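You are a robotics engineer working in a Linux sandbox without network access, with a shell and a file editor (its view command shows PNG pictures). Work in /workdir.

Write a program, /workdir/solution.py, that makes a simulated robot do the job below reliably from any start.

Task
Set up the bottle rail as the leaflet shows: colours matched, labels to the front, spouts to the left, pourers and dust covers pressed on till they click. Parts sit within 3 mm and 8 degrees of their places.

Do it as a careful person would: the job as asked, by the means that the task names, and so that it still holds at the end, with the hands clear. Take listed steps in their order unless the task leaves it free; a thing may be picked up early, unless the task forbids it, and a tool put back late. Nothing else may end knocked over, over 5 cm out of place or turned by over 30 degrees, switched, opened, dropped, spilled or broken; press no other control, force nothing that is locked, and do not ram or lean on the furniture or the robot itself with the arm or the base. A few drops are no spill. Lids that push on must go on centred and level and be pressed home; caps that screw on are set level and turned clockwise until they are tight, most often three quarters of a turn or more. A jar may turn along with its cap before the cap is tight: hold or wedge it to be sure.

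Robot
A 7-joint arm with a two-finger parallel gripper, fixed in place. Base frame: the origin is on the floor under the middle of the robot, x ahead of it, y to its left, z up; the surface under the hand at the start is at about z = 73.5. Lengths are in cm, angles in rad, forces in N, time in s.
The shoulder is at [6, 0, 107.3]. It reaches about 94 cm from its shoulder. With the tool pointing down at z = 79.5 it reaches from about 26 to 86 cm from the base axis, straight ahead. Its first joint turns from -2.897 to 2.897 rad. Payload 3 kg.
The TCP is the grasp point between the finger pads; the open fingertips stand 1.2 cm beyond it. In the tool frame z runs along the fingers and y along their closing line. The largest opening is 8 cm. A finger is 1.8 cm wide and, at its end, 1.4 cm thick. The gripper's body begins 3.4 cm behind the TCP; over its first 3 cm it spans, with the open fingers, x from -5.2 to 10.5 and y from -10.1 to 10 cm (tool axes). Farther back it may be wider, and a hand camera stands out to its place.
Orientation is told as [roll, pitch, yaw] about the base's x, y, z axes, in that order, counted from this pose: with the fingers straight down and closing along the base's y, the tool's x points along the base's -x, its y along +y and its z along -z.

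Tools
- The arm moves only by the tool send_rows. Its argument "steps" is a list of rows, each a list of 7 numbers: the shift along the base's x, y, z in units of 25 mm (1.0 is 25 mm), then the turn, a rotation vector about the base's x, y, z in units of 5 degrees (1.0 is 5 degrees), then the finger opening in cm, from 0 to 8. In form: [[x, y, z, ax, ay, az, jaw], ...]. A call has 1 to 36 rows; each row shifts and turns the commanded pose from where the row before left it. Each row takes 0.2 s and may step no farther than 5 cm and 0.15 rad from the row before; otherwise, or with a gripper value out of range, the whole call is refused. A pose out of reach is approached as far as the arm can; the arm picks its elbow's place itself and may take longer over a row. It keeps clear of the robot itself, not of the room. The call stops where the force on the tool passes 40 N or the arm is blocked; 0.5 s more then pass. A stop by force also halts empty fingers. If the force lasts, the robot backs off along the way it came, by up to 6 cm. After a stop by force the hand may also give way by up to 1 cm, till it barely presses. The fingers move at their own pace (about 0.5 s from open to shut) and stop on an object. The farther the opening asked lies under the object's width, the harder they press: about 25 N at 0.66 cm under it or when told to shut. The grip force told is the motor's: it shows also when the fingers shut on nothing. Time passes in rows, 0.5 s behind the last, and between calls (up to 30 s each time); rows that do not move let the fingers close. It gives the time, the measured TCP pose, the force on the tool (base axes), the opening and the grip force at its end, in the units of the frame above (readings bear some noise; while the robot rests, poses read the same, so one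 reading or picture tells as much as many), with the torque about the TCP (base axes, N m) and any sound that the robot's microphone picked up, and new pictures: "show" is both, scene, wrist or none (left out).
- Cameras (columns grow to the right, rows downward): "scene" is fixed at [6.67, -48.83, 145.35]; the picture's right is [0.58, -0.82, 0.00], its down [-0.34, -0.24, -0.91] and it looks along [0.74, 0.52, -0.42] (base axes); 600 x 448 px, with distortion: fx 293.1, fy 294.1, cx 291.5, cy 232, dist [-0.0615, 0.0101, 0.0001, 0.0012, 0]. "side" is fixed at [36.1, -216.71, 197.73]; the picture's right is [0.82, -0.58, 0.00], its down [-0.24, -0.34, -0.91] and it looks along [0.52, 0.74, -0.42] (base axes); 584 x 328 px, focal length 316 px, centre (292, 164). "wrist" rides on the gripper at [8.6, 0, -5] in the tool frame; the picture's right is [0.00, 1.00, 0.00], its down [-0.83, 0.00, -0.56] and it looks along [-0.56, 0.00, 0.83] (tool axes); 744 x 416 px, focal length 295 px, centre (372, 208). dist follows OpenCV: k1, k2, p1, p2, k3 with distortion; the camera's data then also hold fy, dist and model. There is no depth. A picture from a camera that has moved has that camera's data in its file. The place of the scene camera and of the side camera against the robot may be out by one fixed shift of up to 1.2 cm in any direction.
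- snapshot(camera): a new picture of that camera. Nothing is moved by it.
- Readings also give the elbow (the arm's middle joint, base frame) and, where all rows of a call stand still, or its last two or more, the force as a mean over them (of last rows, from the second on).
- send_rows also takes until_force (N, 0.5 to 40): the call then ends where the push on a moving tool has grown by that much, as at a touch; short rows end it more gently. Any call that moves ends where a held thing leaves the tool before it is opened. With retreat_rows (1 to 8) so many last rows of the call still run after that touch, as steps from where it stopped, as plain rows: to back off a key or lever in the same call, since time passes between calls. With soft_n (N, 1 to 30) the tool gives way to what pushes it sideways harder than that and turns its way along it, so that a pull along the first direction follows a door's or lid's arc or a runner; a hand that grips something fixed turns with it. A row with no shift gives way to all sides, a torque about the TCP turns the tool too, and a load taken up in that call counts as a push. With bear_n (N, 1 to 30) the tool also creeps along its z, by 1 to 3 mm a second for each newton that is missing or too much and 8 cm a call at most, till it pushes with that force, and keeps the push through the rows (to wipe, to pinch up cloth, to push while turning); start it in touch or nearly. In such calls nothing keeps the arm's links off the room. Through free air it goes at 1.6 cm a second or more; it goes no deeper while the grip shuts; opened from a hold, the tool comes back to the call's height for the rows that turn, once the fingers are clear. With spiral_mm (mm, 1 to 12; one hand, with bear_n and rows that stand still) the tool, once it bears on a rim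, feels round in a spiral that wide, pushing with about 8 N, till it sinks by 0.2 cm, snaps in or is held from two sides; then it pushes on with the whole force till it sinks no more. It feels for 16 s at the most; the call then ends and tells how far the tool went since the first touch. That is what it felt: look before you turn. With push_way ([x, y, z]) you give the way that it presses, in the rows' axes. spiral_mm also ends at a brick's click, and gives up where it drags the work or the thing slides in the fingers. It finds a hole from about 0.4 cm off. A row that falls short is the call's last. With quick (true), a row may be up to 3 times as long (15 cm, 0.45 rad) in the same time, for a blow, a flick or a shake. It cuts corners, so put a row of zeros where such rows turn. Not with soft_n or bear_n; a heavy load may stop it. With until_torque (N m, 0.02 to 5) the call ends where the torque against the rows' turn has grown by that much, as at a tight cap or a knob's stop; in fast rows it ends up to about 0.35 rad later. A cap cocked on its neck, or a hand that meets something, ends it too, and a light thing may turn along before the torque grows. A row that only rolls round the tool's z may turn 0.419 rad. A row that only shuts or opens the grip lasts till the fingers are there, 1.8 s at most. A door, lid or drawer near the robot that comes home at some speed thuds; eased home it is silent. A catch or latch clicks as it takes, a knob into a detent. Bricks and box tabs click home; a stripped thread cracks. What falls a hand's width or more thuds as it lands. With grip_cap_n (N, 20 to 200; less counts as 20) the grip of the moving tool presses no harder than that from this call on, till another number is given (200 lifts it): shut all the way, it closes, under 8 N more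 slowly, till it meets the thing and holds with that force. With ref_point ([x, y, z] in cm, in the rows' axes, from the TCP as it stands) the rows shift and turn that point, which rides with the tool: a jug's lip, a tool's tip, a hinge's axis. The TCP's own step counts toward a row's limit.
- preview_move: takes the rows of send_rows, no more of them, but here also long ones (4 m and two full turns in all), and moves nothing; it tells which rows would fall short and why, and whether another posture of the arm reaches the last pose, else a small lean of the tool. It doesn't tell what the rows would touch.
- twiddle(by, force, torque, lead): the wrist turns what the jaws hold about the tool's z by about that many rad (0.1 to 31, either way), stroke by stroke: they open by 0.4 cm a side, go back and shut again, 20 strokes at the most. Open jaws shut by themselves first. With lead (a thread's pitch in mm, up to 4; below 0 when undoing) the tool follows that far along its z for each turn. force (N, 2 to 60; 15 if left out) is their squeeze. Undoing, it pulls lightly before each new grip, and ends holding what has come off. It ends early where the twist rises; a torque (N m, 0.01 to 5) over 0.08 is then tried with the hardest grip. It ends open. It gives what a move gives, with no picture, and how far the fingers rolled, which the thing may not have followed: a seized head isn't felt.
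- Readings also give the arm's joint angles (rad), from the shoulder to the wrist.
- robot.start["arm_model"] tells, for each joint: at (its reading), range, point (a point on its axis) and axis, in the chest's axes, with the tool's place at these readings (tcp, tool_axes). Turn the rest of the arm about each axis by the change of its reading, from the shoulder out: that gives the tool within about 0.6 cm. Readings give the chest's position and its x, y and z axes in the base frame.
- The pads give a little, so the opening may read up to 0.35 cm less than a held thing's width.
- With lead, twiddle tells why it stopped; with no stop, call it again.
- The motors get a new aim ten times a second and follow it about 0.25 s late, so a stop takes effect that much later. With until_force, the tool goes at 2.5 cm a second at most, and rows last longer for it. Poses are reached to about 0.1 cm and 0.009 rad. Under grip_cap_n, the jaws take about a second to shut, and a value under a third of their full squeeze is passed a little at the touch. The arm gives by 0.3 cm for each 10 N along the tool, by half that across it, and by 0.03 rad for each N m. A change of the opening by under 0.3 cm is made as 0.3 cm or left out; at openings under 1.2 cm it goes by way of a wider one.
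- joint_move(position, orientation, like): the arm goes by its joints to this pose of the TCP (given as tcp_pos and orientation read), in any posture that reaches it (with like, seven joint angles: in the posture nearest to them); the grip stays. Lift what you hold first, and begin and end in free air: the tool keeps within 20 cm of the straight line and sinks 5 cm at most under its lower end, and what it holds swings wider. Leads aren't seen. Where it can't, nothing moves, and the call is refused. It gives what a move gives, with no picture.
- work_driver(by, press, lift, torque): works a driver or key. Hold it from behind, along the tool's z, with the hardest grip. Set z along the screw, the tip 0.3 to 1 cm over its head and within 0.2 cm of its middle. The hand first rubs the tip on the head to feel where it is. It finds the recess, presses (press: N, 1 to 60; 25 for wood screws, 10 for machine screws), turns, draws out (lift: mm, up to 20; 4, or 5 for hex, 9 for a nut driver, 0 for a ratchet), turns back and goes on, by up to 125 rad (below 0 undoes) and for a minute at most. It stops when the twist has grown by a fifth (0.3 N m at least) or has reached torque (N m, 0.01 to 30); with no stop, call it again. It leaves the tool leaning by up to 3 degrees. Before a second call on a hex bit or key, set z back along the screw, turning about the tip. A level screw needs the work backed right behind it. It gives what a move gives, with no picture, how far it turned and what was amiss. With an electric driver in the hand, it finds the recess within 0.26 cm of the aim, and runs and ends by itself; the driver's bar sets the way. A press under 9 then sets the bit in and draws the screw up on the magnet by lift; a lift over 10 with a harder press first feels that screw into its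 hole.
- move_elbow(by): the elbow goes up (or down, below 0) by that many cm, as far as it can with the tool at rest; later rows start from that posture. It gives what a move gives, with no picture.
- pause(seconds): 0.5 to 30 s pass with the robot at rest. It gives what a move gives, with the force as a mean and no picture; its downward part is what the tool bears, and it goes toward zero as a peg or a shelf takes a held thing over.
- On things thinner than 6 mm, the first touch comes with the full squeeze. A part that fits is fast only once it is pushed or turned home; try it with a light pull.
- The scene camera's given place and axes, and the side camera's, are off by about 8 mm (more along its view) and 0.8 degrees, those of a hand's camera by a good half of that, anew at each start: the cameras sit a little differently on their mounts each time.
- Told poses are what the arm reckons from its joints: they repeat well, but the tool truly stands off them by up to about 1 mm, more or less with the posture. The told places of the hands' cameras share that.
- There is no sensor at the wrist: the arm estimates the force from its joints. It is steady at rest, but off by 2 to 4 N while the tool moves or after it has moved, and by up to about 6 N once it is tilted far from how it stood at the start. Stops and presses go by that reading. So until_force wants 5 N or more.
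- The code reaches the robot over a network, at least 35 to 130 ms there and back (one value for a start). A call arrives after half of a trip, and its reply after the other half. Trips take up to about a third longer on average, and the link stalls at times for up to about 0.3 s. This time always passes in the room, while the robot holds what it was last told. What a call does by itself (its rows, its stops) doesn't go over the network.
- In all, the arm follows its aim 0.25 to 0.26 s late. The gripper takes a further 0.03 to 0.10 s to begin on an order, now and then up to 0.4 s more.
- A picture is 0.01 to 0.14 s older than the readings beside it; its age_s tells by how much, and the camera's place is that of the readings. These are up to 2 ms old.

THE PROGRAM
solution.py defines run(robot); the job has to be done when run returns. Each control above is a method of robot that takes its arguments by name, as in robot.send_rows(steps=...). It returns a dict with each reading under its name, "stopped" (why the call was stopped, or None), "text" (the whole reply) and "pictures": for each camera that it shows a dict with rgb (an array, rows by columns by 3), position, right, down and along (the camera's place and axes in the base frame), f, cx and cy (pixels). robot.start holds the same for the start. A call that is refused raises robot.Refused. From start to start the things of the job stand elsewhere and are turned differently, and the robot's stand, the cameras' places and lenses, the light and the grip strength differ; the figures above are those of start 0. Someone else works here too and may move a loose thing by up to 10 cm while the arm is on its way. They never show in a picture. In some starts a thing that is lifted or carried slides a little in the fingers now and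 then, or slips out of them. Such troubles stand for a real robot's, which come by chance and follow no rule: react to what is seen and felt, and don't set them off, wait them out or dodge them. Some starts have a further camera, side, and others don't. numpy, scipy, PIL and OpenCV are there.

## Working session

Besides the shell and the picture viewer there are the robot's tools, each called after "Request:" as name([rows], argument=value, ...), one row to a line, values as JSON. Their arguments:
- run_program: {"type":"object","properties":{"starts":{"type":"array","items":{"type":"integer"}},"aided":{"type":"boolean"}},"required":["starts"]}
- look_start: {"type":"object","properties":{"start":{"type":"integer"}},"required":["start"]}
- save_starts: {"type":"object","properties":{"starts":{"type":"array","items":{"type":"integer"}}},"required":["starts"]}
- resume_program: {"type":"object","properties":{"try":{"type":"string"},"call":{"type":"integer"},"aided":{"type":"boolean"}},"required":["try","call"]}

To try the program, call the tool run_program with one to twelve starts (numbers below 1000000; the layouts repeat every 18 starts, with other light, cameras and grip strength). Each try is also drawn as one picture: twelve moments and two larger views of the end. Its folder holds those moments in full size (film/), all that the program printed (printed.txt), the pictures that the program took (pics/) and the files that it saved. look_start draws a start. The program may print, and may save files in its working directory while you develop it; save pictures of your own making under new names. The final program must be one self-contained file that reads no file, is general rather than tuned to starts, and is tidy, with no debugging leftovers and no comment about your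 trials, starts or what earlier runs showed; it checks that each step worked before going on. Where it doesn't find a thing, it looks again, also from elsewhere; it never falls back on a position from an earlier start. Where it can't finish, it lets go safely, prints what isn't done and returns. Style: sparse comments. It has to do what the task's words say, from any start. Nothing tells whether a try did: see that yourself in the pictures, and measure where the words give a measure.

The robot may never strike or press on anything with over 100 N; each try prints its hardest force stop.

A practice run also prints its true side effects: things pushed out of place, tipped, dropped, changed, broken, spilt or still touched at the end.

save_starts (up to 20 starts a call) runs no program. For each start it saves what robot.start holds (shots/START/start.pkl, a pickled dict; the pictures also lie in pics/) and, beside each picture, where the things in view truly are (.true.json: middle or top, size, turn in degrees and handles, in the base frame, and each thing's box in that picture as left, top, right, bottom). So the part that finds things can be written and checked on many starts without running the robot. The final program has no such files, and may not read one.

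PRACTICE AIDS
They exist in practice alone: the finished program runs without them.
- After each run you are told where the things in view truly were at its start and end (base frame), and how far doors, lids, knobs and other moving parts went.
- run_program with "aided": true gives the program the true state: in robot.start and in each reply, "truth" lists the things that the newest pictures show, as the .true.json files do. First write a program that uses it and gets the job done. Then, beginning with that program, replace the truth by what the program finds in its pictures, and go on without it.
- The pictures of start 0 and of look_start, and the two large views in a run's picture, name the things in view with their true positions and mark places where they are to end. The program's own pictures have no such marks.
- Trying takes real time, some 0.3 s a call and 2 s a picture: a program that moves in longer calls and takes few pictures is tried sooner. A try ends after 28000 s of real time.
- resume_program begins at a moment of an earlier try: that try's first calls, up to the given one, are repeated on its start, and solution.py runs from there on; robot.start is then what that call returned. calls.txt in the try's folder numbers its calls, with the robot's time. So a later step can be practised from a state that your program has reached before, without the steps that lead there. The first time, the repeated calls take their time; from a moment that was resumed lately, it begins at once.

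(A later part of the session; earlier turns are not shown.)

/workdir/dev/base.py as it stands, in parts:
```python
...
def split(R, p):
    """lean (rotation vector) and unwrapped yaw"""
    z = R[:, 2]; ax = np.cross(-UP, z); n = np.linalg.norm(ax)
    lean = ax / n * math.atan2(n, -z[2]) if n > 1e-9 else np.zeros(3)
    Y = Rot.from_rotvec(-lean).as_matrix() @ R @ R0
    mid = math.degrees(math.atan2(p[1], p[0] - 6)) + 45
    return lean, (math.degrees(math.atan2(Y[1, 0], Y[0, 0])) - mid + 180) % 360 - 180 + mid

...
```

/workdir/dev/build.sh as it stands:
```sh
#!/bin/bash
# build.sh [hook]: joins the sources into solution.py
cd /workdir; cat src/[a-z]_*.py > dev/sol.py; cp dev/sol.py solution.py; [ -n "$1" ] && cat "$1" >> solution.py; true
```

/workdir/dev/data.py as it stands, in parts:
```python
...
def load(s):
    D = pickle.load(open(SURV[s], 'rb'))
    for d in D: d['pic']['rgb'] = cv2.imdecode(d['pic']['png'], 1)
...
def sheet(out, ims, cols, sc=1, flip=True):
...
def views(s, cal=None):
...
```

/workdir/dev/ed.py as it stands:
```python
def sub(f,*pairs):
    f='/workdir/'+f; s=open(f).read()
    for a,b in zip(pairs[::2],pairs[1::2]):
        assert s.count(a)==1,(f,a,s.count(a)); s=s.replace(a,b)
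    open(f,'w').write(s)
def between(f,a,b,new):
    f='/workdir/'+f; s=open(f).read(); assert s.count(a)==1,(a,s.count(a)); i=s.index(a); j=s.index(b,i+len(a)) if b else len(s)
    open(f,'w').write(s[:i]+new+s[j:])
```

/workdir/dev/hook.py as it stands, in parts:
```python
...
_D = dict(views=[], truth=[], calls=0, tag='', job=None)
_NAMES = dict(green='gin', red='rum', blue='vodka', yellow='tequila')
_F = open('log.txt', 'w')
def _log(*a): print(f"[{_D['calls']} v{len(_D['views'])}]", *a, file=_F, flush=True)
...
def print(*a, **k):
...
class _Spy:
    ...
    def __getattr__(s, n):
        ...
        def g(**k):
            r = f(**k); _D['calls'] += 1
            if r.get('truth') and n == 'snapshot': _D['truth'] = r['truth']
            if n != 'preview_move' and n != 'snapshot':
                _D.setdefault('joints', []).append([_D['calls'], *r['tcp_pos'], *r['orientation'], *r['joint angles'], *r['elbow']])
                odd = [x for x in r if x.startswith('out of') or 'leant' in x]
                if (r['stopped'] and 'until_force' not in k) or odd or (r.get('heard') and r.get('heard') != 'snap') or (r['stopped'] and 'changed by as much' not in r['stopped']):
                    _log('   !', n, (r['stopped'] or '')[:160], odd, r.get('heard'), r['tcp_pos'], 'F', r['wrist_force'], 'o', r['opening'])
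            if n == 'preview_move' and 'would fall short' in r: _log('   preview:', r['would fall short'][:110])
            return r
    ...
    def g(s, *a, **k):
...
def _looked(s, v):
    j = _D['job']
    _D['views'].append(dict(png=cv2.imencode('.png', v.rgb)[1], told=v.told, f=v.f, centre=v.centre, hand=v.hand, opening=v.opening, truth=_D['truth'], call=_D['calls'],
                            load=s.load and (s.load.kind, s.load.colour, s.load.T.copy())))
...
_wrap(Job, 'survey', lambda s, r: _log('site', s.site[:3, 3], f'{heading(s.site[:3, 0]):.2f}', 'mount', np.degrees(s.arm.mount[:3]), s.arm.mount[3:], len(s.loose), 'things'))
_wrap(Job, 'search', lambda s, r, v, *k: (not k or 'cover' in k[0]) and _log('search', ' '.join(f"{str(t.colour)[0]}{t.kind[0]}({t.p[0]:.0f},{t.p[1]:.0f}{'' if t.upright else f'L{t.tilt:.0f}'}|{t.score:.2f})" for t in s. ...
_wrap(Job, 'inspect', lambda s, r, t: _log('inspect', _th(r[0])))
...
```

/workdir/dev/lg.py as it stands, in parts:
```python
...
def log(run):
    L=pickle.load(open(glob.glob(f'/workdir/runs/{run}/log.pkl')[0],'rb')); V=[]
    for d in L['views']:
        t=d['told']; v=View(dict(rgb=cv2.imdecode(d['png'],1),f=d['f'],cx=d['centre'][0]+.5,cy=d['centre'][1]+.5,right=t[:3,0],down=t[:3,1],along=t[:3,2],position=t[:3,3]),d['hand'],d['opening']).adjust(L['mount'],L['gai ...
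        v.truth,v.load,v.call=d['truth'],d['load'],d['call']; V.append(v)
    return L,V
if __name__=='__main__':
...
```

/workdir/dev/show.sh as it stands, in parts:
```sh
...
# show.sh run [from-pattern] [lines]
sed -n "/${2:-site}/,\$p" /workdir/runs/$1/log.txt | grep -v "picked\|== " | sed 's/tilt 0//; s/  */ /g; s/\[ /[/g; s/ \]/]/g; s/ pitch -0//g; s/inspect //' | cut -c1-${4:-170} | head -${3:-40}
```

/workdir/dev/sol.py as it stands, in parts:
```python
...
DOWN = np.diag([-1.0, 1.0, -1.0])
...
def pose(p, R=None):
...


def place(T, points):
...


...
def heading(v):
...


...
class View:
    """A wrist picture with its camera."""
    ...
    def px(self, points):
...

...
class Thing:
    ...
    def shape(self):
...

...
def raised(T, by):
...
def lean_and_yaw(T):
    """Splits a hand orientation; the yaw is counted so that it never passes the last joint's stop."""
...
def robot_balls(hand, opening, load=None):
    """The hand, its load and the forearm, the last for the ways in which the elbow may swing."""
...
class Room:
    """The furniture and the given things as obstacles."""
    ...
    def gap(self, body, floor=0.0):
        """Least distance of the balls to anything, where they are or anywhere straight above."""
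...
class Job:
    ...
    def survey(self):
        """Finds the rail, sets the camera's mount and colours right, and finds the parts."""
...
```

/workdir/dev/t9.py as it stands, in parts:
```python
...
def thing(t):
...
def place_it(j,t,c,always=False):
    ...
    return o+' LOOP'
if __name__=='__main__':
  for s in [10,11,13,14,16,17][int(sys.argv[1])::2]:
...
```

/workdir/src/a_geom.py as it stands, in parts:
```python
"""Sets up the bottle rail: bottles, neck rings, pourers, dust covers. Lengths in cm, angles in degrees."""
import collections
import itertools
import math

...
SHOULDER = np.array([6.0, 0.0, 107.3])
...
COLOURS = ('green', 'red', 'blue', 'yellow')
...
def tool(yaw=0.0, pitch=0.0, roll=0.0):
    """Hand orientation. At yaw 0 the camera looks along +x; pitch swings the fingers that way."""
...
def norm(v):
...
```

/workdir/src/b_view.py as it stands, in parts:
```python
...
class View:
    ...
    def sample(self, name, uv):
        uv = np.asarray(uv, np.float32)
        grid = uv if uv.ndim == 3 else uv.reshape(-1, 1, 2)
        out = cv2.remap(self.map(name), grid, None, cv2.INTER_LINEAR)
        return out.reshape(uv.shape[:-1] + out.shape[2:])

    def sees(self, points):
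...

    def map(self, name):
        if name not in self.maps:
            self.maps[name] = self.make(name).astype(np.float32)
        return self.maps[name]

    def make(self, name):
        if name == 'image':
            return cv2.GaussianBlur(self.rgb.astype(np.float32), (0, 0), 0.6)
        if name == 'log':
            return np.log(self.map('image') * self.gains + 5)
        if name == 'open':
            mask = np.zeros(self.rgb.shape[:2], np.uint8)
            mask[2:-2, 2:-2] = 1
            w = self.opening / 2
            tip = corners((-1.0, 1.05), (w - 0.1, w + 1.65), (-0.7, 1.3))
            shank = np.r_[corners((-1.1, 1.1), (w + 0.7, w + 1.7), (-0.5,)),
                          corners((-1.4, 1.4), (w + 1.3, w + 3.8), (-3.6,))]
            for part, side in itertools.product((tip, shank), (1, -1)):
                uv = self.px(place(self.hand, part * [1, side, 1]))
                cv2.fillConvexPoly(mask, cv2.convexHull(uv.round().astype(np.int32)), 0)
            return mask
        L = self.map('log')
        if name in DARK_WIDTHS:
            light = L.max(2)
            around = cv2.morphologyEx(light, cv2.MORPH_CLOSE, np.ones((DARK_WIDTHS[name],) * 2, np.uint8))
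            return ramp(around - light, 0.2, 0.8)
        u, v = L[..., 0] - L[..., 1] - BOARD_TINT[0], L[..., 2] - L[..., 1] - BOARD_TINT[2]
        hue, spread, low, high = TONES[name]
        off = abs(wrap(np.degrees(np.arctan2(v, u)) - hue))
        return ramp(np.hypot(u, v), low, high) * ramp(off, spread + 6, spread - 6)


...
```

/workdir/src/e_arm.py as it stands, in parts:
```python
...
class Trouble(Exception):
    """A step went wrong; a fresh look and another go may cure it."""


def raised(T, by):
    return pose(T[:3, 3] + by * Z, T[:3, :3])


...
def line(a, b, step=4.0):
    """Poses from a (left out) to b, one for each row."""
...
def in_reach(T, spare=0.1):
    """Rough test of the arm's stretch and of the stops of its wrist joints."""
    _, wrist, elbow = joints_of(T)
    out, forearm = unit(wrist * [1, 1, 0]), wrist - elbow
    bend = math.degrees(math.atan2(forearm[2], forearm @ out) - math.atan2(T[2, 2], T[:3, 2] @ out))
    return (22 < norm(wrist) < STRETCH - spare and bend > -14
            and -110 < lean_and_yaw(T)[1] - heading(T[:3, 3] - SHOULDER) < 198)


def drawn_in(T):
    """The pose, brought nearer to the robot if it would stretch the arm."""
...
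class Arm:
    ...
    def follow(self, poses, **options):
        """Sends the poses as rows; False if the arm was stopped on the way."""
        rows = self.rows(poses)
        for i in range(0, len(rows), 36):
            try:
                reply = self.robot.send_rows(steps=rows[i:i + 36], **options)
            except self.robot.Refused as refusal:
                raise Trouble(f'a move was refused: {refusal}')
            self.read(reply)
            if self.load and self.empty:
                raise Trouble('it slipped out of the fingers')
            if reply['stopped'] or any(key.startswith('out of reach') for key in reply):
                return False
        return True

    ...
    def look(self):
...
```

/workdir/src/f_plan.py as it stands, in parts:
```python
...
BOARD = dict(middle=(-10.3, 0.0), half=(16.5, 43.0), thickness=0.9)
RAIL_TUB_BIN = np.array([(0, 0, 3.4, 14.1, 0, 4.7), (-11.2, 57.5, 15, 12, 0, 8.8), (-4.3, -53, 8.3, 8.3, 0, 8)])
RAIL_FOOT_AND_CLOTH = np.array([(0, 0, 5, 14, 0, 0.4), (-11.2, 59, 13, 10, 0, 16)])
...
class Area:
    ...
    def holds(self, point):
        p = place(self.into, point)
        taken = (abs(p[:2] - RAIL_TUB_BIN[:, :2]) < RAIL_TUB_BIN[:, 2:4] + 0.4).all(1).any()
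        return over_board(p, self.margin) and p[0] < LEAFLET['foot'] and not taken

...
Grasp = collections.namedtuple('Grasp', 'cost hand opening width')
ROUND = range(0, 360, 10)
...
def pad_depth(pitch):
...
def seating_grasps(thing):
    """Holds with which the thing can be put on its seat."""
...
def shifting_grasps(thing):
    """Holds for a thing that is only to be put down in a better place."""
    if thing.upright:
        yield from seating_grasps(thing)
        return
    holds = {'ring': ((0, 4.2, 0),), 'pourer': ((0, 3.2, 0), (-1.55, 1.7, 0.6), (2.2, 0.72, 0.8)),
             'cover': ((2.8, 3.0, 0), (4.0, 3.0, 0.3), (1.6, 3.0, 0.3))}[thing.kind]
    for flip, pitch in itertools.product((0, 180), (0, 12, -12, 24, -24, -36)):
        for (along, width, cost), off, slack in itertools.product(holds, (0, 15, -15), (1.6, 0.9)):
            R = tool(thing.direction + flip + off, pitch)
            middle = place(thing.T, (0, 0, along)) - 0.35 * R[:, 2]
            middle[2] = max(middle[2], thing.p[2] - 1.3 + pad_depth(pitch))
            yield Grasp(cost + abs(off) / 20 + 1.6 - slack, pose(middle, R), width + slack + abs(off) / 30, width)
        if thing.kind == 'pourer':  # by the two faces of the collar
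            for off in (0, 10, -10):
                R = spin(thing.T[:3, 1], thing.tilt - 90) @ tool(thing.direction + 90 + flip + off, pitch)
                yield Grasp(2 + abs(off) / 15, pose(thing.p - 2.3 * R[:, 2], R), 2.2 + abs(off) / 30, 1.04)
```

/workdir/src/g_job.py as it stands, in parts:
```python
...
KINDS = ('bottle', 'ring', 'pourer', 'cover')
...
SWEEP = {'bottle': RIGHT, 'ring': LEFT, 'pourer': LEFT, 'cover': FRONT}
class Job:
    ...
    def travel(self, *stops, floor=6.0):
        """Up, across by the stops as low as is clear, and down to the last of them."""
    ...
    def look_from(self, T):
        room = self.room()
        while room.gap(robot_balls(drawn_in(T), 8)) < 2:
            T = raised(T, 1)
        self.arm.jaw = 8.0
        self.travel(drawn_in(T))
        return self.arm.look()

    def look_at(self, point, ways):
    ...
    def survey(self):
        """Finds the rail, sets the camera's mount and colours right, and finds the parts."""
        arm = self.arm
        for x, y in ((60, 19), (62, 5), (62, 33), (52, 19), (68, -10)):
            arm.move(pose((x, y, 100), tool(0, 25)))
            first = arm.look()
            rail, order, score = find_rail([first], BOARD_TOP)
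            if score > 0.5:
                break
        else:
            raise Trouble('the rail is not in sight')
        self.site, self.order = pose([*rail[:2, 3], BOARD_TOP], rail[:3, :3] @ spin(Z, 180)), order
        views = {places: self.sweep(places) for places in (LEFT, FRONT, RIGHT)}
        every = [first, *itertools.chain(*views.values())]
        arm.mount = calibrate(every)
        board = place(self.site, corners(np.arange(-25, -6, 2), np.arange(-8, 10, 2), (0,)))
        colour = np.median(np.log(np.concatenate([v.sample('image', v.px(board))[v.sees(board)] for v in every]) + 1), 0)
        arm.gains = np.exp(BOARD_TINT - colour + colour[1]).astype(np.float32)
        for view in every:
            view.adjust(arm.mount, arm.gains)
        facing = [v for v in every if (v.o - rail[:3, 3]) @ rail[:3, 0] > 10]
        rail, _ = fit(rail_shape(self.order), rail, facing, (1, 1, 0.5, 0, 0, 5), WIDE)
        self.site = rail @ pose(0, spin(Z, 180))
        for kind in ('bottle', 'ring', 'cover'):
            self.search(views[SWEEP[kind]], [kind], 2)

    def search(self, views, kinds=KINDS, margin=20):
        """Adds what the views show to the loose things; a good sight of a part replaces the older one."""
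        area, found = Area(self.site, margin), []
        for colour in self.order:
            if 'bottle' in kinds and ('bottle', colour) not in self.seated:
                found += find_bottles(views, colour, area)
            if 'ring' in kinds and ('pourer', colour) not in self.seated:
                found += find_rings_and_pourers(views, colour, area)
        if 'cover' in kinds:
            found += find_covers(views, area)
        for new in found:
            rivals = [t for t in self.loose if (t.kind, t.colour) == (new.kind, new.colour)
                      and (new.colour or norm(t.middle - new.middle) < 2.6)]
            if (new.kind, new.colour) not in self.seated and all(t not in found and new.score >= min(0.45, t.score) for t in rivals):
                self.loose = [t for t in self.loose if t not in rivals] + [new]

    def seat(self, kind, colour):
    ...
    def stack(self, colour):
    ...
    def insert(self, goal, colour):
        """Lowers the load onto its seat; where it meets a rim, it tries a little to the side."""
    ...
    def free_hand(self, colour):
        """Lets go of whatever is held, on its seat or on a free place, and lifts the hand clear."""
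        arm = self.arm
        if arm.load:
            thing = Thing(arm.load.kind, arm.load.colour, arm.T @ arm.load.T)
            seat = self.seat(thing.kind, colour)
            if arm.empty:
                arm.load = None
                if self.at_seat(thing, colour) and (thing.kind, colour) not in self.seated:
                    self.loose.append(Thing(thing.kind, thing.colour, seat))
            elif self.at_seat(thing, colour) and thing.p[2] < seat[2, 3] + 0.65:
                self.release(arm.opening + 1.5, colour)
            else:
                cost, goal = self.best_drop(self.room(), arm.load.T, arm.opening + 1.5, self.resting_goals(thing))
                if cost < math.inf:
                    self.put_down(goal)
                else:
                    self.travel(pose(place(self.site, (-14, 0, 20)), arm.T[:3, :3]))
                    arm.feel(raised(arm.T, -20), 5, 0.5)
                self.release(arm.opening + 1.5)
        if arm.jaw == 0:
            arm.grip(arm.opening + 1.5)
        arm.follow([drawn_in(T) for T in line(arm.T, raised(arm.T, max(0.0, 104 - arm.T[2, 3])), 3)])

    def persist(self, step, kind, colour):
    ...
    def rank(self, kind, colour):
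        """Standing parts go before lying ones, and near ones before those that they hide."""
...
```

```bash
cd /workdir; p(){ sed -n "$2p" runs/$1/log.txt | grep -v "picked\|== " | sed 's/tilt 0//; s/  */ /g; s/\[ /[/g; s/ \]/]/g; s/ pitch -0//g; s/inspect //' | cut -c1-${3:-170}; echo; }; p 021_start110 68,76; p 021_start114 38,46; p 021_start116 86,104; p 021_start116 119,128; p 021_start118 100,108; p 021_start120 31,38;  p 021_start120 64,78
```

```text
[279 v92] green ring [67.42 46.82 75.03] 0 m0.91 err [-0.08 0.12 0.03] 
[280 v92] plan [67.42 46.82 75.81] yaw 48 open 5.6 -> [71.87 34.74 89.11] yaw 39
[290 v93] >> green ring: the grip missed
[300 v97] search Nc(51,-8|0.46) Nc(51,-1|0.53) Nc(51,6|0.51) gr(62,47|0.96) gp(52,52|0.56) rr(71,59|0.97) rp(51,37|0.58) br(74,42|0.85) bp(52,60|0.63) yr(45,64|0.85) yp(5
[304 v99] green ring [62.36 47.01 75.03] 0 m0.92 err [-0.04 0.11 0.03] 
[305 v99] plan [62.36 47.01 75.81] yaw 42 open 5.6 -> [71.87 34.74 89.11] yaw 43
[317 v101] load err [0.05 0.14 -0.17] | moved [-0.19 0.07 0.22] [-0.4 2.9 -0.2] m0.54
[321 v101] insert 89.23*(1,4,2)

[178 v49] blue ring [67.49 26.58 74.92] 0 m0.68 err [-0.01 -0.02 -0.08] 
[179 v49] plan [67.49 26.58 75.7] yaw 0 open 5.6 -> [76.71 15.51 89.] yaw 89
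[186 v50] >> blue ring: the fingers met something
[195 v54] search Nc(56,-13|0.55) gr(70,59|0.89) gp(57,47|0.60) rr(77,48|0.86) rp(56,32|0.65) br(67,33|0.93) bp(59,58L90|0.50) yp(57,39|0.64) Nc(56,8|0.66) Nc(56,1|0.56) N
[199 v56] blue ring [67.45 32.74 74.92] 0 m0.85 err [-0.05 -0.06 -0.08] 
[200 v56] plan [67.45 32.74 75.7] yaw -18 open 5.6 -> [76.71 15.51 89.] yaw 71
[213 v58] load err [-0.04 0.07 -0.23] | moved [-0.13 0.01 0.12] [0. -0.5 0.1] m0.73
[217 v58] insert 88.98*(1,1,-0)

[384 v90] plan None
[385 v90] plan [56.74 59.49 78.12] yaw 65 pitch 24 open 2.5 -> [65.57 35.26 78.12] yaw 190 pitch 24
[394 v91] >> blue pourer: the grip missed
[404 v95] search Nc(56,1|0.68) Nc(56,8|0.60) Nc(56,-6|0.59) Nc(56,-13|0.53) bp(57,60L90|0.76) gp(60,53L90|0.76)
[412 v99] blue pourer [57.01 60.05 76.02] 138L90 m0.08 err [-3.9 0.15 0.02] tilt 90
[420 v103] search Nc(56,1|0.68) Nc(56,8|0.60) Nc(56,-6|0.59) Nc(56,-13|0.53) gp(61,53L90|0.72) bp(59,62L90|0.66)
[424 v105] blue pourer [58.54 61.83 76.02] -39L90 m0.65 err [-0.08 0. 0.02] tilt 90
[424 v105] plan None
[425 v105] plan [57.9 60.65 77.88] yaw 241 pitch -36 open 2.5 -> [66.78 44.13 77.88] yaw 130 pitch -36
[432 v106] >> blue pourer: the fingers met something
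[442 v110] search Nc(56,1|0.68) Nc(56,8|0.60) Nc(56,-6|0.59) Nc(56,-13|0.53) gp(61,53L90|0.69) bp(59,62L90|0.68)
[446 v112] blue pourer [58.55 61.85 76.02] -39L90 m0.61 err [-0.09 0.01 0.02] tilt 90
[446 v112] plan None
[447 v112] plan [57.89 60.67 77.88] yaw 241 pitch -36 open 2.5 -> [66.78 44.13 77.88] yaw 130 pitch -36
[460 v113] put_down 78.18*(1,1,1)
[466 v115] blue pourer [67.25 43.63 76.02] -140L90 m0.65 err [-0.1 0.07 0.02] tilt 90
[467 v115] plan [67.07 43.48 76.28] yaw 220 pitch -42 open 4.8 -> [76.41 15.55 92.23] yaw 0 pitch 48

[570 v138] plan None
[571 v138] plan [61.74 53.48 76.37] yaw 24 open 3.8 -> [68.99 46.32 76.37] yaw -45
[582 v139] >> green pourer: the grip missed
[592 v143] search Nc(56,1|0.68) Nc(56,8|0.60) Nc(56,-6|0.59) Nc(56,-13|0.53) gp(60,53L90|0.75)
[596 v145] green pourer [60.13 52.94 76.02] -143L90 m0.63 err [-0.07 0.04 0.02] tilt 90
[596 v145] plan None
[597 v145] plan [60.13 52.94 78.32] yaw 127 open 2.2 -> [67.64 51.09 78.32] yaw 60
[610 v146] put_down 78.41*(-0,-0,0)
[616 v148] green pourer [68.05 51.5 76.02] 152L90 m0.75 err [-0.08 -0. 0.02] tilt 90

[452 v104] plan None
[453 v104] plan [52.24 59.86 76.35] yaw 118 pitch 24 open 2.8 -> [63.82 52.96 76.35] yaw 105 pitch 24
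[460 v105] >> blue pourer: the fingers met something
[469 v109] search Nc(51,11L90|0.71) Nc(51,1|0.67) Nc(51,-6|0.63) Nc(51,-13|0.54) bp(51,62L90|0.64)
[473 v111] blue pourer [50.72 61.67 76.04] -44L90 m0.60 err [-0. 0.03 0.04] tilt 90
[473 v111] plan None
[474 v111] plan [49.96 60.55 77.9] yaw 236 pitch -36 open 2.5 -> [61.81 52.04 77.9] yaw 130 pitch -36
[487 v112] put_down 78.00*(-1,-1,1)

[151 v44] yellow ring [47.16 60.25 75.05] 0 m0.89 err [0.06 -0.05 0.05] 
[152 v44] plan [47.18 60.21 76.07] yaw 108 pitch 20 open 5.6 -> [71.82 8.52 89.37] yaw 38 pitch 20
[157 v45] >> yellow ring: the fingers met something
[166 v49] search br(61,24|0.87) Nc(51,8|0.64) Nc(51,-6|0.63) Nc(51,1|0.61) Nc(50,-16L90|0.60) gr(60,58|0.91) gp(53,47|0.68) rr(69,54|0.93) rp(51,32|0.60) bp(53,54|0.71) y
[170 v51] yellow ring [47.16 60.25 75.05] 0 m0.91 err [0.06 -0.05 0.05] 
[171 v51] plan [46.53 59.68 76.12] yaw 222 pitch -45 open 5.6 -> [72.52 8.02 89.42] yaw -38 pitch -45
[185 v53] load err [0.05 -0.1 0.02] | moved [0. -0.04 0.12] [-3.6 2.2 -1.4] m0.46

[285 v72] red pourer [51.02 31.93 76.75] 28 m0.58 err [0.02 -0.07 0.05] dyaw -2
[286 v72] plan [50.89 31.86 79.6] yaw 28 open 2.6 -> [71.78 22.18 94.87] yaw 91
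[298 v73] ! send_rows stopped in row 7: the held thing left the tool; the commanded pose is now the measured one [] thud [50.92, 31.76, 97.9] F [-0.2, -0.1, -0.7] o 0.0
[298 v73] >> red pourer: it slipped out of the fingers
[308 v77] search Nc(51,-6|0.63) Nc(50,-16L90|0.60) gp(53,47|0.63) rp(51,32|0.58) bp(53,54|0.58) yp(53,39|0.58) Nc(51,1|0.64) Nc(51,8|0.62)
[312 v79] red pourer [51.01 32. 76.75] 31 m0.56 err [0.01 -0.1 0.05] dyaw -2
[313 v79] plan [50.88 31.92 79.6] yaw 31 open 2.6 -> [71.78 22.18 94.87] yaw 91
[326 v81] load err [-0.04 -0.08 -0.02] tilt 1 dyaw 1 | moved [0.07 -0. -0.] [-0. -0.2 0.] m0.47
[330 v81] insert 95.27(-0,-0,1)
[338 v84] red pourer [71.72 22.34 92.02] 87 m0.44 err [0.02 -0.06 -0.08] dyaw -3
[339 v84] plan [71.72 22.19 94.87] yaw 87 open 2.6 -> [71.78 22.18 94.87] yaw 91
[361 v85] press click 94.84*(1,-1,-0) 94.83(0,-1,5) 94.82(0,-1,10) 94.71(-1,-2,16)
```

```bash
cd /workdir/dev; cat hist.py; python3 hist.py 021_start116 "blue pourer" | head -20; python3 hist.py 021_start116 "green pourer" | head -12; python3 hist.py 021_start118 "blue pourer" | head; python3 - <<'E'
import pickle,numpy as np
from sol import *
np.set_printoptions(precision=2,suppress=True,linewidth=200)
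for run,a,b in (('021_start116',388,395),('021_start116',428,433),('021_start116',575,583),('021_start118',456,461),('021_start120',153,158)):
  L=pickle.load(open(f'/workdir/runs/{run}/log.pkl','rb')); print(run)
  for r in L['joints']:
    if a<=r[0]<=b:
        T=pose(r[1:4],Rot.from_euler('xyz',r[4:7]).as_matrix()@DOWN); lean,yaw=lean_and_yaw(T)
        print(int(r[0]),r[1:4],f'yaw {yaw:.0f} pitch {math.degrees(math.asin(-T[2,0])):.0f}',end=' | ')
  print()
E
sed -n '86,87p;119,120p' ../runs/021_start116/log.txt | cut -c1-150; grep -n "inspect.*pourer" ../runs/021_start116/log.txt | sed -n '7,8p;12,16p' | cut -c1-150; sed -n 99p ../runs/021_start118/log.txt
```

```text
from lg import *
L,V=log(sys.argv[1]); last=None
for i,v in enumerate(V):
    for t in v.truth:
        if sys.argv[2] in t['name']:
            s=(tuple(t['centre']),t['tilt'],t['yaw'])
            if s!=last: print(i+1,v.call,s,v.hand[:3,3]); last=s
3 6 ((58.7, 59.8, 76.0), 90, -35.0) [ 64.41  28.9  100.34]
23 62 ((58.5, 59.4, 76.0), 90, -125.0) [68.9   2.66 95.51]
92 398 ((59.8, 60.9, 76.0), 90, 52.0) [50.29 60.76 91.86]
114 464 ((66.2, 42.6, 76.0), 90, -50.0) [66.99 42.63 85.05]
117 481 ((76.6, 15.6, 96.5), 1, 147.0) [76.35 15.61 95.33]
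118 489 ((76.8, 15.4, 93.6), 0, 147.0) [ 77.08  14.75 101.2 ]
125 519 ((76.8, 15.6, 93.6), 0, -88.0) [ 77.21  14.79 101.17]
132 558 ((76.7, 15.5, 93.5), 0, -89.0) [ 77.22  14.83 101.14]
150 631 ((76.7, 15.6, 93.5), 0, -89.0) [76.57 29.73 95.38]
163 704 ((76.7, 15.5, 93.5), 0, -89.0) [ 77.55  29.37 101.23]
176 779 ((76.6, 15.5, 93.5), 0, -89.0) [ 69.3   22.63 104.21]
181 810 ((76.7, 15.6, 93.5), 0, -89.0) [ 69.28  15.63 104.21]
2 4 ((59.1, 51.9, 76.0), 90, -141.0) [ 62.49  17.84 105.41]
23 62 ((59.4, 51.6, 76.0), 90, -52.0) [68.9   2.66 95.51]
140 586 ((59.0, 52.0, 76.0), 90, 126.0) [55.44 55.27 91.74]
147 614 ((66.8, 52.2, 76.0), 90, 62.0) [66.8  50.66 85.09]
150 631 ((76.8, 29.7, 96.5), 0, -163.0) [76.57 29.73 95.38]
151 639 ((76.9, 29.5, 93.6), 0, -163.0) [ 77.27  28.81 101.22]
158 670 ((76.8, 29.7, 93.6), 0, -88.0) [ 77.25  28.86 101.23]
162 702 ((76.7, 29.6, 93.5), 0, -90.0) [ 77.26  28.82 101.23]
1 2 ((51.4, 60.1, 76.0), 90, -47.0) [60.   18.95 99.93]
22 54 ((51.7, 60.5, 76.0), 90, 42.0) [71.62 22.46 95.26]
106 463 ((51.8, 60.6, 76.0), 90, 46.0) [49.57 60.2  92.75]
113 491 ((62.2, 50.1, 76.0), 90, -45.0) [61.87 50.35 85.13]
116 508 ((71.9, 15.3, 96.6), 1, 157.0) [71.68 15.35 95.39]
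117 516 ((71.8, 15.5, 93.6), 0, 154.0) [ 72.27  14.84 101.24]
121 542 ((71.8, 15.6, 93.6), 0, -91.0) [ 72.33  14.71 101.29]
125 573 ((71.8, 15.5, 93.5), 0, -91.0) [ 72.38  14.74 101.19]
144 682 ((71.8, 15.5, 93.5), 0, -92.0) [ 64.64  15.47 104.18]
021_start116
388 [56.85 59.54 83.18] yaw 65 pitch 24 | 389 [56.74 59.5  82.12] yaw 65 pitch 24 | 390 [56.69 59.51 78.36] yaw 65 pitch 24 | 391 [56.82 59.51 78.15] yaw 65 pitch 24 | 392 [56.8  59.49 78.13] yaw 65 pitch 24 | 393 [56.69 59.54 78.14] yaw 65 pitch 24 | 394 [56.7  59.56 78.15] yaw 65 pitch 24 | 395 [56.7  59.56 78.16] yaw 65 pitch 24 | 
021_start116
428 [57.95 60.64 82.84] yaw 241 pitch -36 | 429 [57.89 60.65 81.89] yaw 241 pitch -36 | 430 [57.92 60.64 81.9 ] yaw 241 pitch -36 | 431 [57.91 60.64 81.9 ] yaw 241 pitch -36 | 432 [57.92 60.65 79.78] yaw 241 pitch -36 | 433 [ 57.92  60.69 104.05] yaw 241 pitch -36 | 
021_start116
575 [61.75 53.52 80.4 ] yaw 22 pitch -0 | 576 [61.84 53.45 80.38] yaw 22 pitch -0 | 577 [61.84 53.54 80.31] yaw 23 pitch 0 | 578 [61.74 53.48 76.76] yaw 22 pitch 0 | 579 [61.76 53.44 76.39] yaw 23 pitch -0 | 580 [61.83 53.53 76.41] yaw 22 pitch 0 | 581 [61.77 53.43 76.3 ] yaw 23 pitch -0 | 582 [61.78 53.43 76.3 ] yaw 23 pitch -0 | 583 [61.78 53.43 76.3 ] yaw 23 pitch -0 | 
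021_start118
456 [52.19 59.87 81.38] yaw 117 pitch 24 | 457 [52.23 59.86 80.33] yaw 117 pitch 24 | 458 [52.23 59.85 80.32] yaw 117 pitch 24 | 459 [52.31 59.87 80.34] yaw 117 pitch 24 | 460 [52.3  59.86 77.17] yaw 117 pitch 24 | 461 [ 52.19  59.82 104.02] yaw 117 pitch 24 | 
021_start120
153 [47.21 60.19 86.1 ] yaw 108 pitch 20 | 155 [47.17 60.23 81.05] yaw 108 pitch 20 | 156 [47.16 60.24 80.07] yaw 108 pitch 20 | 157 [47.2  60.26 77.34] yaw 108 pitch 20 | 158 [ 47.19  60.21 103.95] yaw 108 pitch 20 | 
[384 v90]   plan None
[385 v90]   plan [56.74 59.49 78.12] yaw 65 pitch 24 open 2.5 -> [65.57 35.26 78.12] yaw 190 pitch 24
[570 v138]   plan None
[571 v138]   plan [61.74 53.48 76.37] yaw 24 pitch -0 open 3.8 -> [68.99 46.32 76.37] yaw -45 pitch -0
85:[384 v90] inspect blue pourer [57.13 60.34 76.02] -35L90 m0.76 err [-0.13  0.09  0.02] tilt 90
90:[412 v99] inspect blue pourer [57.01 60.05 76.02] 138L90 m0.08 err [-3.9   0.15  0.02] tilt 90
107:[499 v123] inspect blue pourer [76.62 15.5  91.99] -32 m0.31 err [-0.18  0.1  -0.11] tilt 0 dyaw 1
110:[529 v130] inspect blue pourer [76.61 15.69 91.99] 89 m0.32 err [-0.19  0.09 -0.11] tilt 0 dyaw -3
114:[562 v134] inspect blue pourer [76.53 15.57 91.99] 88 m0.37 err [-0.17  0.07 -0.01] tilt 0 dyaw -3
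118:[570 v138] inspect green pourer [60.53 52.51 76.02] -141L90 m0.66 err [-0.04 -0.02  0.02] tilt 90
123:[596 v145] inspect green pourer [60.13 52.94 76.02] -143L90 m0.63 err [-0.07  0.04  0.02] tilt 90
[452 v104] inspect blue pourer [50.69 61.61 76.04] -47L90 m0.64 err [0.   0.   0.04] tilt 90
```

```bash
cd /workdir/dev; python3 - <<'E'
from lg import *
for run,calls in (('021_start116',[432]),('021_start118',[460]),('021_start120',[157])):
    L=pickle.load(open(f'/workdir/runs/{run}/log.pkl','rb')); last={}
    for d in L['views']:
        for t in d['truth']:
            if not any(k in t['name'] for k in ('bottle','ring','pourer','cover')):
                s=(tuple(t['centre']),t['yaw'],t['tilt'],tuple(t.get('size',())))
                if last.get(t['name'])!=s: print(run[-3:],d['call'],t['name'],s); last[t['name']]=s
    room=Room(L['site'],[]); print('site',L['site'][:3,3],heading(L['site'][:3,0]))
    for r in L['joints']:
        if r[0] in calls:
            T=pose(r[1:4],Rot.from_euler('xyz',r[4:7]).as_matrix()@DOWN)
            for dz in (0,-.5,-1,-2):
                B=robot_balls(raised(T,dz),4); g=[room.gap(b[None],-9) for b in B]; i=np.argmin(g)
                print(dz,f'{g[i]:.2f}',place(np.linalg.inv(raised(T,dz)),B[i,:3]),B[i])
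E
```

```text
116 24 small wooden bin ((72.5, -34.0, 77.2), -90.0, 0, (16.0, 16.0, 7.5))
116 43 brass tray ((52.5, -24.0, 55.9), -90.0, 0, (25.0, 25.0, 2.2))
116 177 wash basket ((65.5, 75.2, 78.5), 0.0, 0, (30.0, 22.8, 10.0))
116 436 wash basket ((65.6, 75.3, 78.5), 0.0, 0, (30.0, 22.8, 10.0))
116 568 wash basket ((65.6, 75.4, 78.5), 0.0, 0, (30.0, 22.8, 10.0))
116 568 folded staff shirt ((58.7, 63.6, 58.6), -89.0, 0, (28.6, 37.2, 2.0))
site [76.65 19.1  74.42] 0.01704488110712134
0 0.77 [ 0.95 -8.4  -4.4 ] [49.7  63.13 83.91  1.  ]
-0.5 0.65 [ 0.95 -8.4  -4.4 ] [49.7  63.13 83.41  1.  ]
-1 0.64 [ 0.95 -8.4  -4.4 ] [49.7  63.13 82.91  1.  ]
-2 0.64 [ 0.95 -8.4  -4.4 ] [49.7  63.13 81.91  1.  ]
site [71.71 19.01 74.44] 0.04048782283372387
0 0.66 [-0.95 -8.4  -4.4 ] [60.19 62.85 81.59  1.  ]
-0.5 0.66 [-0.95 -8.4  -4.4 ] [60.19 62.85 81.09  1.  ]
-1 0.66 [-0.95 -8.4  -4.4 ] [60.19 62.85 80.59  1.  ]
-2 0.66 [-0.95 -8.4  -4.4 ] [60.19 62.85 79.59  1.  ]
site [71.79 18.98 74.45] -0.06310800281885202
0 0.90 [-4.3 -1.3 -5.4] [47.69 62.72 83.9   1.  ]
-0.5 0.80 [-4.3 -1.3 -5.4] [47.69 62.72 83.4   1.  ]
-1 0.79 [-4.3 -1.3 -5.4] [47.69 62.72 82.9   1.  ]
-2 0.79 [-4.3 -1.3 -5.4] [47.69 62.72 81.9   1.  ]
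```

```bash
cd /workdir/dev; python3 - <<'E'
from lg import *
L,V=log('021_start120')
ims=[]
for i in (6,48):
    v=V[i]; im=v.rgb.copy()
    for y,z,c in ((63.8,83.5,(255,0,255)),(64.6,83.2,(0,255,0)),(63.8,73.5,(255,0,255))):
        P=v.px([(x,y,z) for x in np.arange(45.5,75.6,1)])
        for p in P: cv2.circle(im,tuple(int(round(a)) for a in p),1,c,-1)
    ims.append(im)
sheet('/workdir/v/a.png',ims,2,1.0)
print([t for t in V[6].truth if 'basket' in t['name']])
E
```

```text
[]
```

View /workdir/v/a.png

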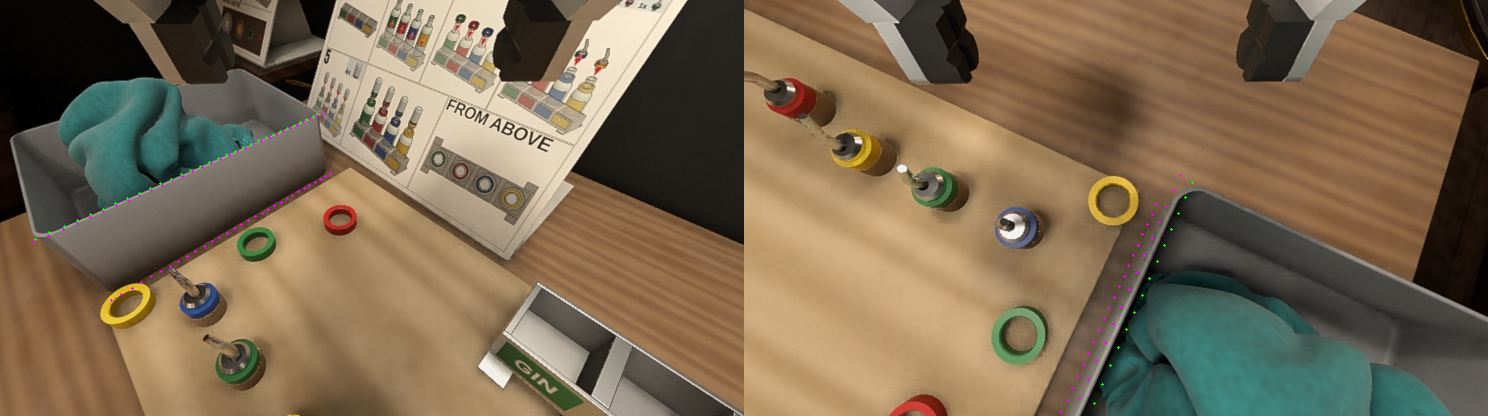

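```bash
cd /workdir; cp -r src src_v2; cd dev; python3 - <<'E'
from ed import *
sub('src/b_view.py',
"""        out = cv2.remap(self.map(name), grid, None, cv2.INTER_LINEAR)
        return out.reshape(uv.shape[:-1] + out.shape[2:])
""","""        out = cv2.remap(self.packed(name), grid, None, cv2.INTER_LINEAR)
        return out.reshape(uv.shape[:-1] + out.shape[2:]) / np.float32(256)
""",
"""    def map(self, name):
        if name not in self.maps:
            self.maps[name] = self.make(name).astype(np.float32)
        return self.maps[name]
""","""    def packed(self, name):
        if name not in self.maps:
            self.maps[name] = (self.make(name) * 256.0).astype(np.uint16)
        return self.maps[name]

    def map(self, name):
        return self.packed(name) / np.float32(256)
""",
"L = self.map('log')","L = self.make('log')")
sub('src/e_arm.py',
'''    """A step went wrong; a fresh look and another go may cure it."""
''','''    """A step went wrong; a fresh look and another go may cure it."""


class FellShort(Trouble):
    """The arm only came near a pose."""
''',
"and -110 < lean_and_yaw(T)[1] - heading(T[:3, 3] - SHOULDER) < 198)","and abs(lean_and_yaw(T)[1] - heading(T[:3, 3] - SHOULDER) - 50) < 149 - 9 * spare)",
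"""            if reply['stopped'] or any(key.startswith('out of reach') for key in reply):
                return False
""","""            if any(key.startswith('out of reach') for key in reply):
                raise FellShort('a pose was out of reach')
            if reply['stopped']:
                return False
""",
"False if the arm was stopped on the way","False if a touch stopped the arm on the way")
sub('src/a_geom.py',"import collections\n","import collections\nimport contextlib\n")
sub('src/f_plan.py',"(-11.2, 57.5, 15, 12, 0, 8.8)","(-11.3, 56.2, 13.6, 10, 1.4, 9.1)",
"RAIL_TUB_BIN[:, 2:4] + 0.4)","RAIL_TUB_BIN[:, 2:4] + RAIL_TUB_BIN[:, 4:5] + 0.3)",
"(-1.55, 1.7, 0.6), (2.2, 0.72, 0.8)","(-1.9, 1.7, 0.6), (2.3, 0.72, 0.8)",
"""    if thing.upright:
        yield from seating_grasps(thing)
        return
""","""    if thing.upright:
        yield from seating_grasps(thing)
        if thing.kind == 'ring':  # by its wall
            for yaw, pitch, side in itertools.product(ROUND, (0, 12, -12, 24, -24), (1.8, -1.8)):
                R = tool(yaw, pitch)
                yield Grasp(1.0, pose(thing.p + side * R[:, 1] - 0.7 * np.r_[R[:2, 2], 0] + (pad_depth(pitch) - 0.42) * Z, R), 2.0, 0.6)
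        return
""")
sub('src/g_job.py',
"""        self.travel(drawn_in(T))
        return self.arm.look()
""","""        with contextlib.suppress(FellShort):
            self.travel(drawn_in(T))
        return self.arm.look()
""",
"""        \"\"\"Adds what the views show to the loose things; a good sight of a part replaces the older one.\"\"\"""",
"""        \"\"\"Adds what the views show to the loose things; a good sight of a part replaces an older one near it.\"\"\"""",
"""            if (new.kind, new.colour) not in self.seated and all(t not in found and new.score >= min(0.45, t.score) for t in rivals):
""","""            if (new.kind, new.colour) not in self.seated and all(
                    t not in found and new.score >= min(0.45, t.score) and norm(t.p - new.p) < 13 for t in rivals):
""",
"""        arm.follow([drawn_in(T) for T in line(arm.T, raised(arm.T, max(0.0, 104 - arm.T[2, 3])), 3)])
""","""        with contextlib.suppress(FellShort):
            arm.follow([drawn_in(T) for T in line(arm.T, raised(arm.T, max(0.0, 104 - arm.T[2, 3])), 3)])
""")
E
./build.sh dev/hook.py
cat > t11.py <<'E'
"""plans for every layout, from the truth in logs"""
import sys; sys.path.insert(0,'/workdir/dev')
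from t9 import *
import os,pickle,glob
if not os.path.exists('lay.pkl'):
    out={}
    for f in sorted(glob.glob('/workdir/runs/0[12]*_start*/log.pkl')):
        s=int(f.split('start')[1].split('/')[0])%18; L=pickle.load(open(f,'rb'))
        if len(L['views'])<60 or L['site'] is None: continue
        T={}
        for d in L['views'][:18]:
            for t in d['truth']: T[t['name'],round(t['centre'][1]/3) if 'cover' in t['name'] else 0]=t
        out[s]=L['site'],list(T.values())
    pickle.dump(out,open('lay.pkl','wb')); print(sorted(out))
LAY=pickle.load(open('lay.pkl','rb'))
def job_for(s):
    j=Job.__new__(Job); j.arm=types.SimpleNamespace(can_reach=lambda *a:True); j.order=COLOURS; j.seated={}; j.bad_holds=[]
    j.site=LAY[s][0]; j.loose=[x for x in map(thing,LAY[s][1]) if x]; return j
def whole(j):
    o=''
    for kind in KINDS:
        for c in sorted(COLOURS,key=lambda c:j.rank(kind,c)):
            known=[t for t in j.loose if t.kind==kind and t.colour in(c,None)]
            if not known or len(j.stack(c))<KINDS.index(kind): continue
            t=min(known,key=lambda t:norm(t.p-j.seat(kind,c)[:3,3])+50*(not t.upright))
            r=place_it(j,t,c); o+=r if kind!='cover' or 'by' in r or 'NO' in r else ''
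    return o
if __name__=='__main__' and len(sys.argv)>1:
  for s in sorted(LAY)[int(sys.argv[1])::2]:
    j=job_for(s); print(s,len(j.loose),whole(j),flush=True)
E
python3 t11.py; ./par.sh t11.py
```

```text
[0, 1, 2, 3, 4, 5, 6, 7, 8, 9, 10, 11, 12, 13, 14, 15, 16, 17]
0 16  bpL[y91p12 w3.2 g0.8>y-15p12 g1.6 by 14] bpL[y180p-42 w3.2 g1.4>y-0p48 g0.9]
2 16  br[y132p-20 w4.2 g0.3>y52p-20 g1.3]
4 16  bpL[y55p24 w1.04 g1.2>y100p24 g3.3 by 11] bpL[y180p-42 w3.2 g1.4>y0p48 g0.9]
6 16  bpL[y236p-42 w3.2 g0.5>y-0p48 g0.9]
8 16  bpL[y70p12 w3.2 g1.0>y105p12 g1.6 by 24] bpL[y90p-42 w3.2 g1.4>y0p48 g0.9] gpL[y-51p-45 w3.2 g0.6>y-10p45 g1.4]
10 16  bpL[y58p12 w3.2 g0.2>y165p12 g1.6 by 17] bpL[y150p-42 w3.2 g1.4>y0p48 g0.9] ycL[y-17p-0 w3.0 g1.5>y90p-0 g1.6 by 3] ycL[y90p-42 w3.0 g1.3>y90p48 g4.8]
12 16 
14 16  gpL[y55p-0 w3.2 g1.7>y120p-0 g1.6 by 5] gpL[y120p-45 w3.2 g1.3>y-10p45 g1.4]
16 16  bpL[y116p12 w1.04 g1.0>y180p12 g2.1 by 22] bpL[y90p-42 w3.2 g1.4>y-0p48 g0.9] bcL[y22p-0 w3.0 g1.6>y-60p-0 g1.6 by 1] bcL[y120p-45 w3.0 g1.3>y90p45 g1.2] ycL[y20p-0 w3.0 g1.6>y-60p0 g1.6 by 2] ycL[y120p-42 w3.0 g1.3>y90p48 g4.8]
1 16 
3 16  bpL[y64p24 w1.04 g1.3>y90p24 g3.3 by 10] bpL[y180p-42 w3.2 g1.4>y-0p48 g0.9]
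5 16  rcL[y91p-0 w3.0 g1.5>y-60p-0 g1.6 by 5] rcL[y120p-45 w3.0 g1.3>y70p45 g1.2] bcL[y-90p-0 w3.0 g1.5>y90p-0 g1.6 by 3] bcL[y90p-45 w3.0 g1.3>y90p45 g1.2] ycL[y-38p-0 w3.0 g1.5>y-90p-0 g1.6 by 1] ycL[y90p-42 w3.0 g1.3>y10p48 g1.6]
7 16  gr[y78p-0 w4.2 g0.7>y48p-0 g1.8]
9 16  bpL[y105p12 w0.72 g0.8>y135p12 g1.6 by 13] bpL[y150p-45 w3.2 g1.3>y10p45 g1.4] ypL[y33p-0 w0.72 g1.1>y90p-0 g1.6 by 5] ypL[y90p-42 w3.2 g1.4>y90p48 g4.7]
11 16 
13 16 
15 16  bpL[y245p-42 w3.2 g0.4>y0p48 g0.9] rcL[y37p-0 w3.0 g1.6>y120p-0 g1.6 by 3] rcL[y-60p-45 w3.0 g1.3>y70p45 g1.2] bcL[y73p-0 w3.0 g1.6>y-60p-0 g1.6 by 4] bcL[y120p-45 w3.0 g1.3>y90p45 g1.2] ycL[y39p-0 w3.0 g1.6>y-60p-0 g1.6 by 2] ycL[y120p-42 w3.0 g1.3>y90p48 g4.8]
17 16  gpL[y136p-0 w1.04 g1.3>y90p-0 g3.6 by 5] gpL[y0p-45 w3.2 g1.3>y-10p45 g1.4] ycL[y36p-0 w3.0 g1.6>y-60p-0 g1.6 by 1] ycL[y120p-42 w3.0 g1.3>y10p48 g1.6]
```

```bash
cd /workdir/dev; cat > t12.py <<'E'
"""replays a survey from a log; memory and time"""
import sys,resource,time,types,pickle; sys.path.insert(0,'/workdir/dev')
import numpy as np, cv2
from sol import *
np.set_printoptions(precision=2,suppress=True,linewidth=200)
rss=lambda: resource.getrusage(resource.RUSAGE_SELF).ru_maxrss//1024
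def replay(run):
    L=pickle.load(open(f'/workdir/runs/{run}/log.pkl','rb')); D=L['views'][:18]; L['views']=None; it=iter(D)
    def look():
        d=next(it); t=d['told']
        return View(dict(rgb=cv2.imdecode(d['png'],1),f=d['f'],cx=d['centre'][0]+.5,cy=d['centre'][1]+.5,right=t[:3,0],down=t[:3,1],along=t[:3,2],position=t[:3,3]),d['hand'],d['opening'])
    j=Job.__new__(Job); j.arm=types.SimpleNamespace(move=lambda T:None,look=look); j.loose=[]; j.seated={}; j.look_from=lambda T:look()
    t0=time.process_time(); r0=rss(); j.survey()
    print(run,'rss',r0,rss(),f'{time.process_time()-t0:.0f}s',j.site[:3,3]-L['site'][:3,3],' '.join(f"{str(t.colour)[0]}{t.kind[0]}{t.score:.2f}" for t in j.loose))
if __name__=='__main__':
    for r in sys.argv[1:]: replay(r)
E
python3 t12.py 021_start110 021_start116; head -1 ../runs/021_start110/log.txt | sed 's/([^|]*|//g; s/)//g'; head -1 ../runs/021_start116/log.txt | sed 's/([^|]*|//g; s/)//g'
```

```text
021_start110 rss 171 255 20s [-0. -0.  0.] gb0.76 rb0.77 bb0.38 yb0.69 gr0.95 gp0.69 rr0.97 rp0.65 br0.88 bp0.66 yr0.94 yp0.65 Nc0.58 Nc0.55 Nc0.55 Nc0.45
021_start116 rss 255 255 19s [ 0.  0. -0.] gb0.75 rb0.62 bb0.61 yb0.71 gr0.97 gp0.82 rr0.96 rp0.66 br0.93 bp0.76 yr0.78 yp0.66 Nc0.68 Nc0.60 Nc0.58 Nc0.53
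[36 v18] search gb0.76 rb0.77 bb0.39 yb0.69 gr0.95 gp0.69 rr0.97 rp0.64 br0.88 bp0.66 yr0.94 yp0.65 Nc0.58 Nc0.55 Nc0.55 Nc0.45
[36 v18] search gb0.75 rb0.62 bb0.61 yb0.70 gr0.97 gp0.81 rr0.96 rp0.66 br0.93 bp0.76 yr0.78 yp0.66 Nc0.68 Nc0.60 Nc0.59 Nc0.53
```

```bash
cd /workdir/dev; df -h /workdir | tail -1; du -sh /workdir/runs; python3 - <<'E'
from ed import *
sub('src/g_job.py',
"""            self.search(views[SWEEP[kind]], [kind], 2)
""","""            self.search(views[SWEEP[kind]], [kind], 2)
        missing = [kind for kind in KINDS if sum(t.kind == kind for t in self.loose) < len(COLOURS)]
        self.search(every, missing)
""",
"""            if 'ring' in kinds and ('pourer', colour) not in self.seated:""",
"""            if {'ring', 'pourer'} & set(kinds) and ('pourer', colour) not in self.seated:""")
sub('dev/hook.py',"""    _D['views'].append(dict(png=cv2.imencode('.png', v.rgb)[1], told""","""    pickle.dump(cv2.imencode('.png', v.rgb)[1], _P); _P.flush()
    _D['views'].append(dict(told""","_F = open('log.txt', 'w')","_F = open('log.txt', 'w'); _P = open('png.pkl', 'wb')",
"(not k or 'cover' in k[0]) and","(not k or len(k) == 1) and",
"""'F', r['wrist_force'], 'o', r['opening'])""","""'F', r['wrist_force'], 'o', r['opening'], np.array(r['joint angles']) if odd else '')""")
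sub('dev/lg.py',"""'rb')); V=[]
""","""'rb')); V=[]
    if 'png' not in L['views'][0]:
        f=open(f'/workdir/runs/{run}/png.pkl','rb')
        for d in L['views']: d['png']=pickle.load(f)
""")
E
./build.sh dev/hook.py; cat > rep.sh <<'E'
#!/bin/bash
# rep.sh PREFIX: odd events of the runs
for r in /workdir/runs/$1*; do echo "## $(basename $r) $(grep -o 'cpu.*' $r/log.txt) $(grep -c 'rail is set up' $r/log.txt)"; grep -n ">>\|  !\|preview" $r/log.txt | grep -v "The rail is set up" | sed 's/; the commanded pose is now the measured one//; s/send_rows//; s/  */ /g' | cut -c1-${2:-170} | head -${3:-14}; done
E
chmod +x rep.sh
```

```text
/dev/vda        252G  6.0G   76G   8% /
4.4G	/workdir/runs
```

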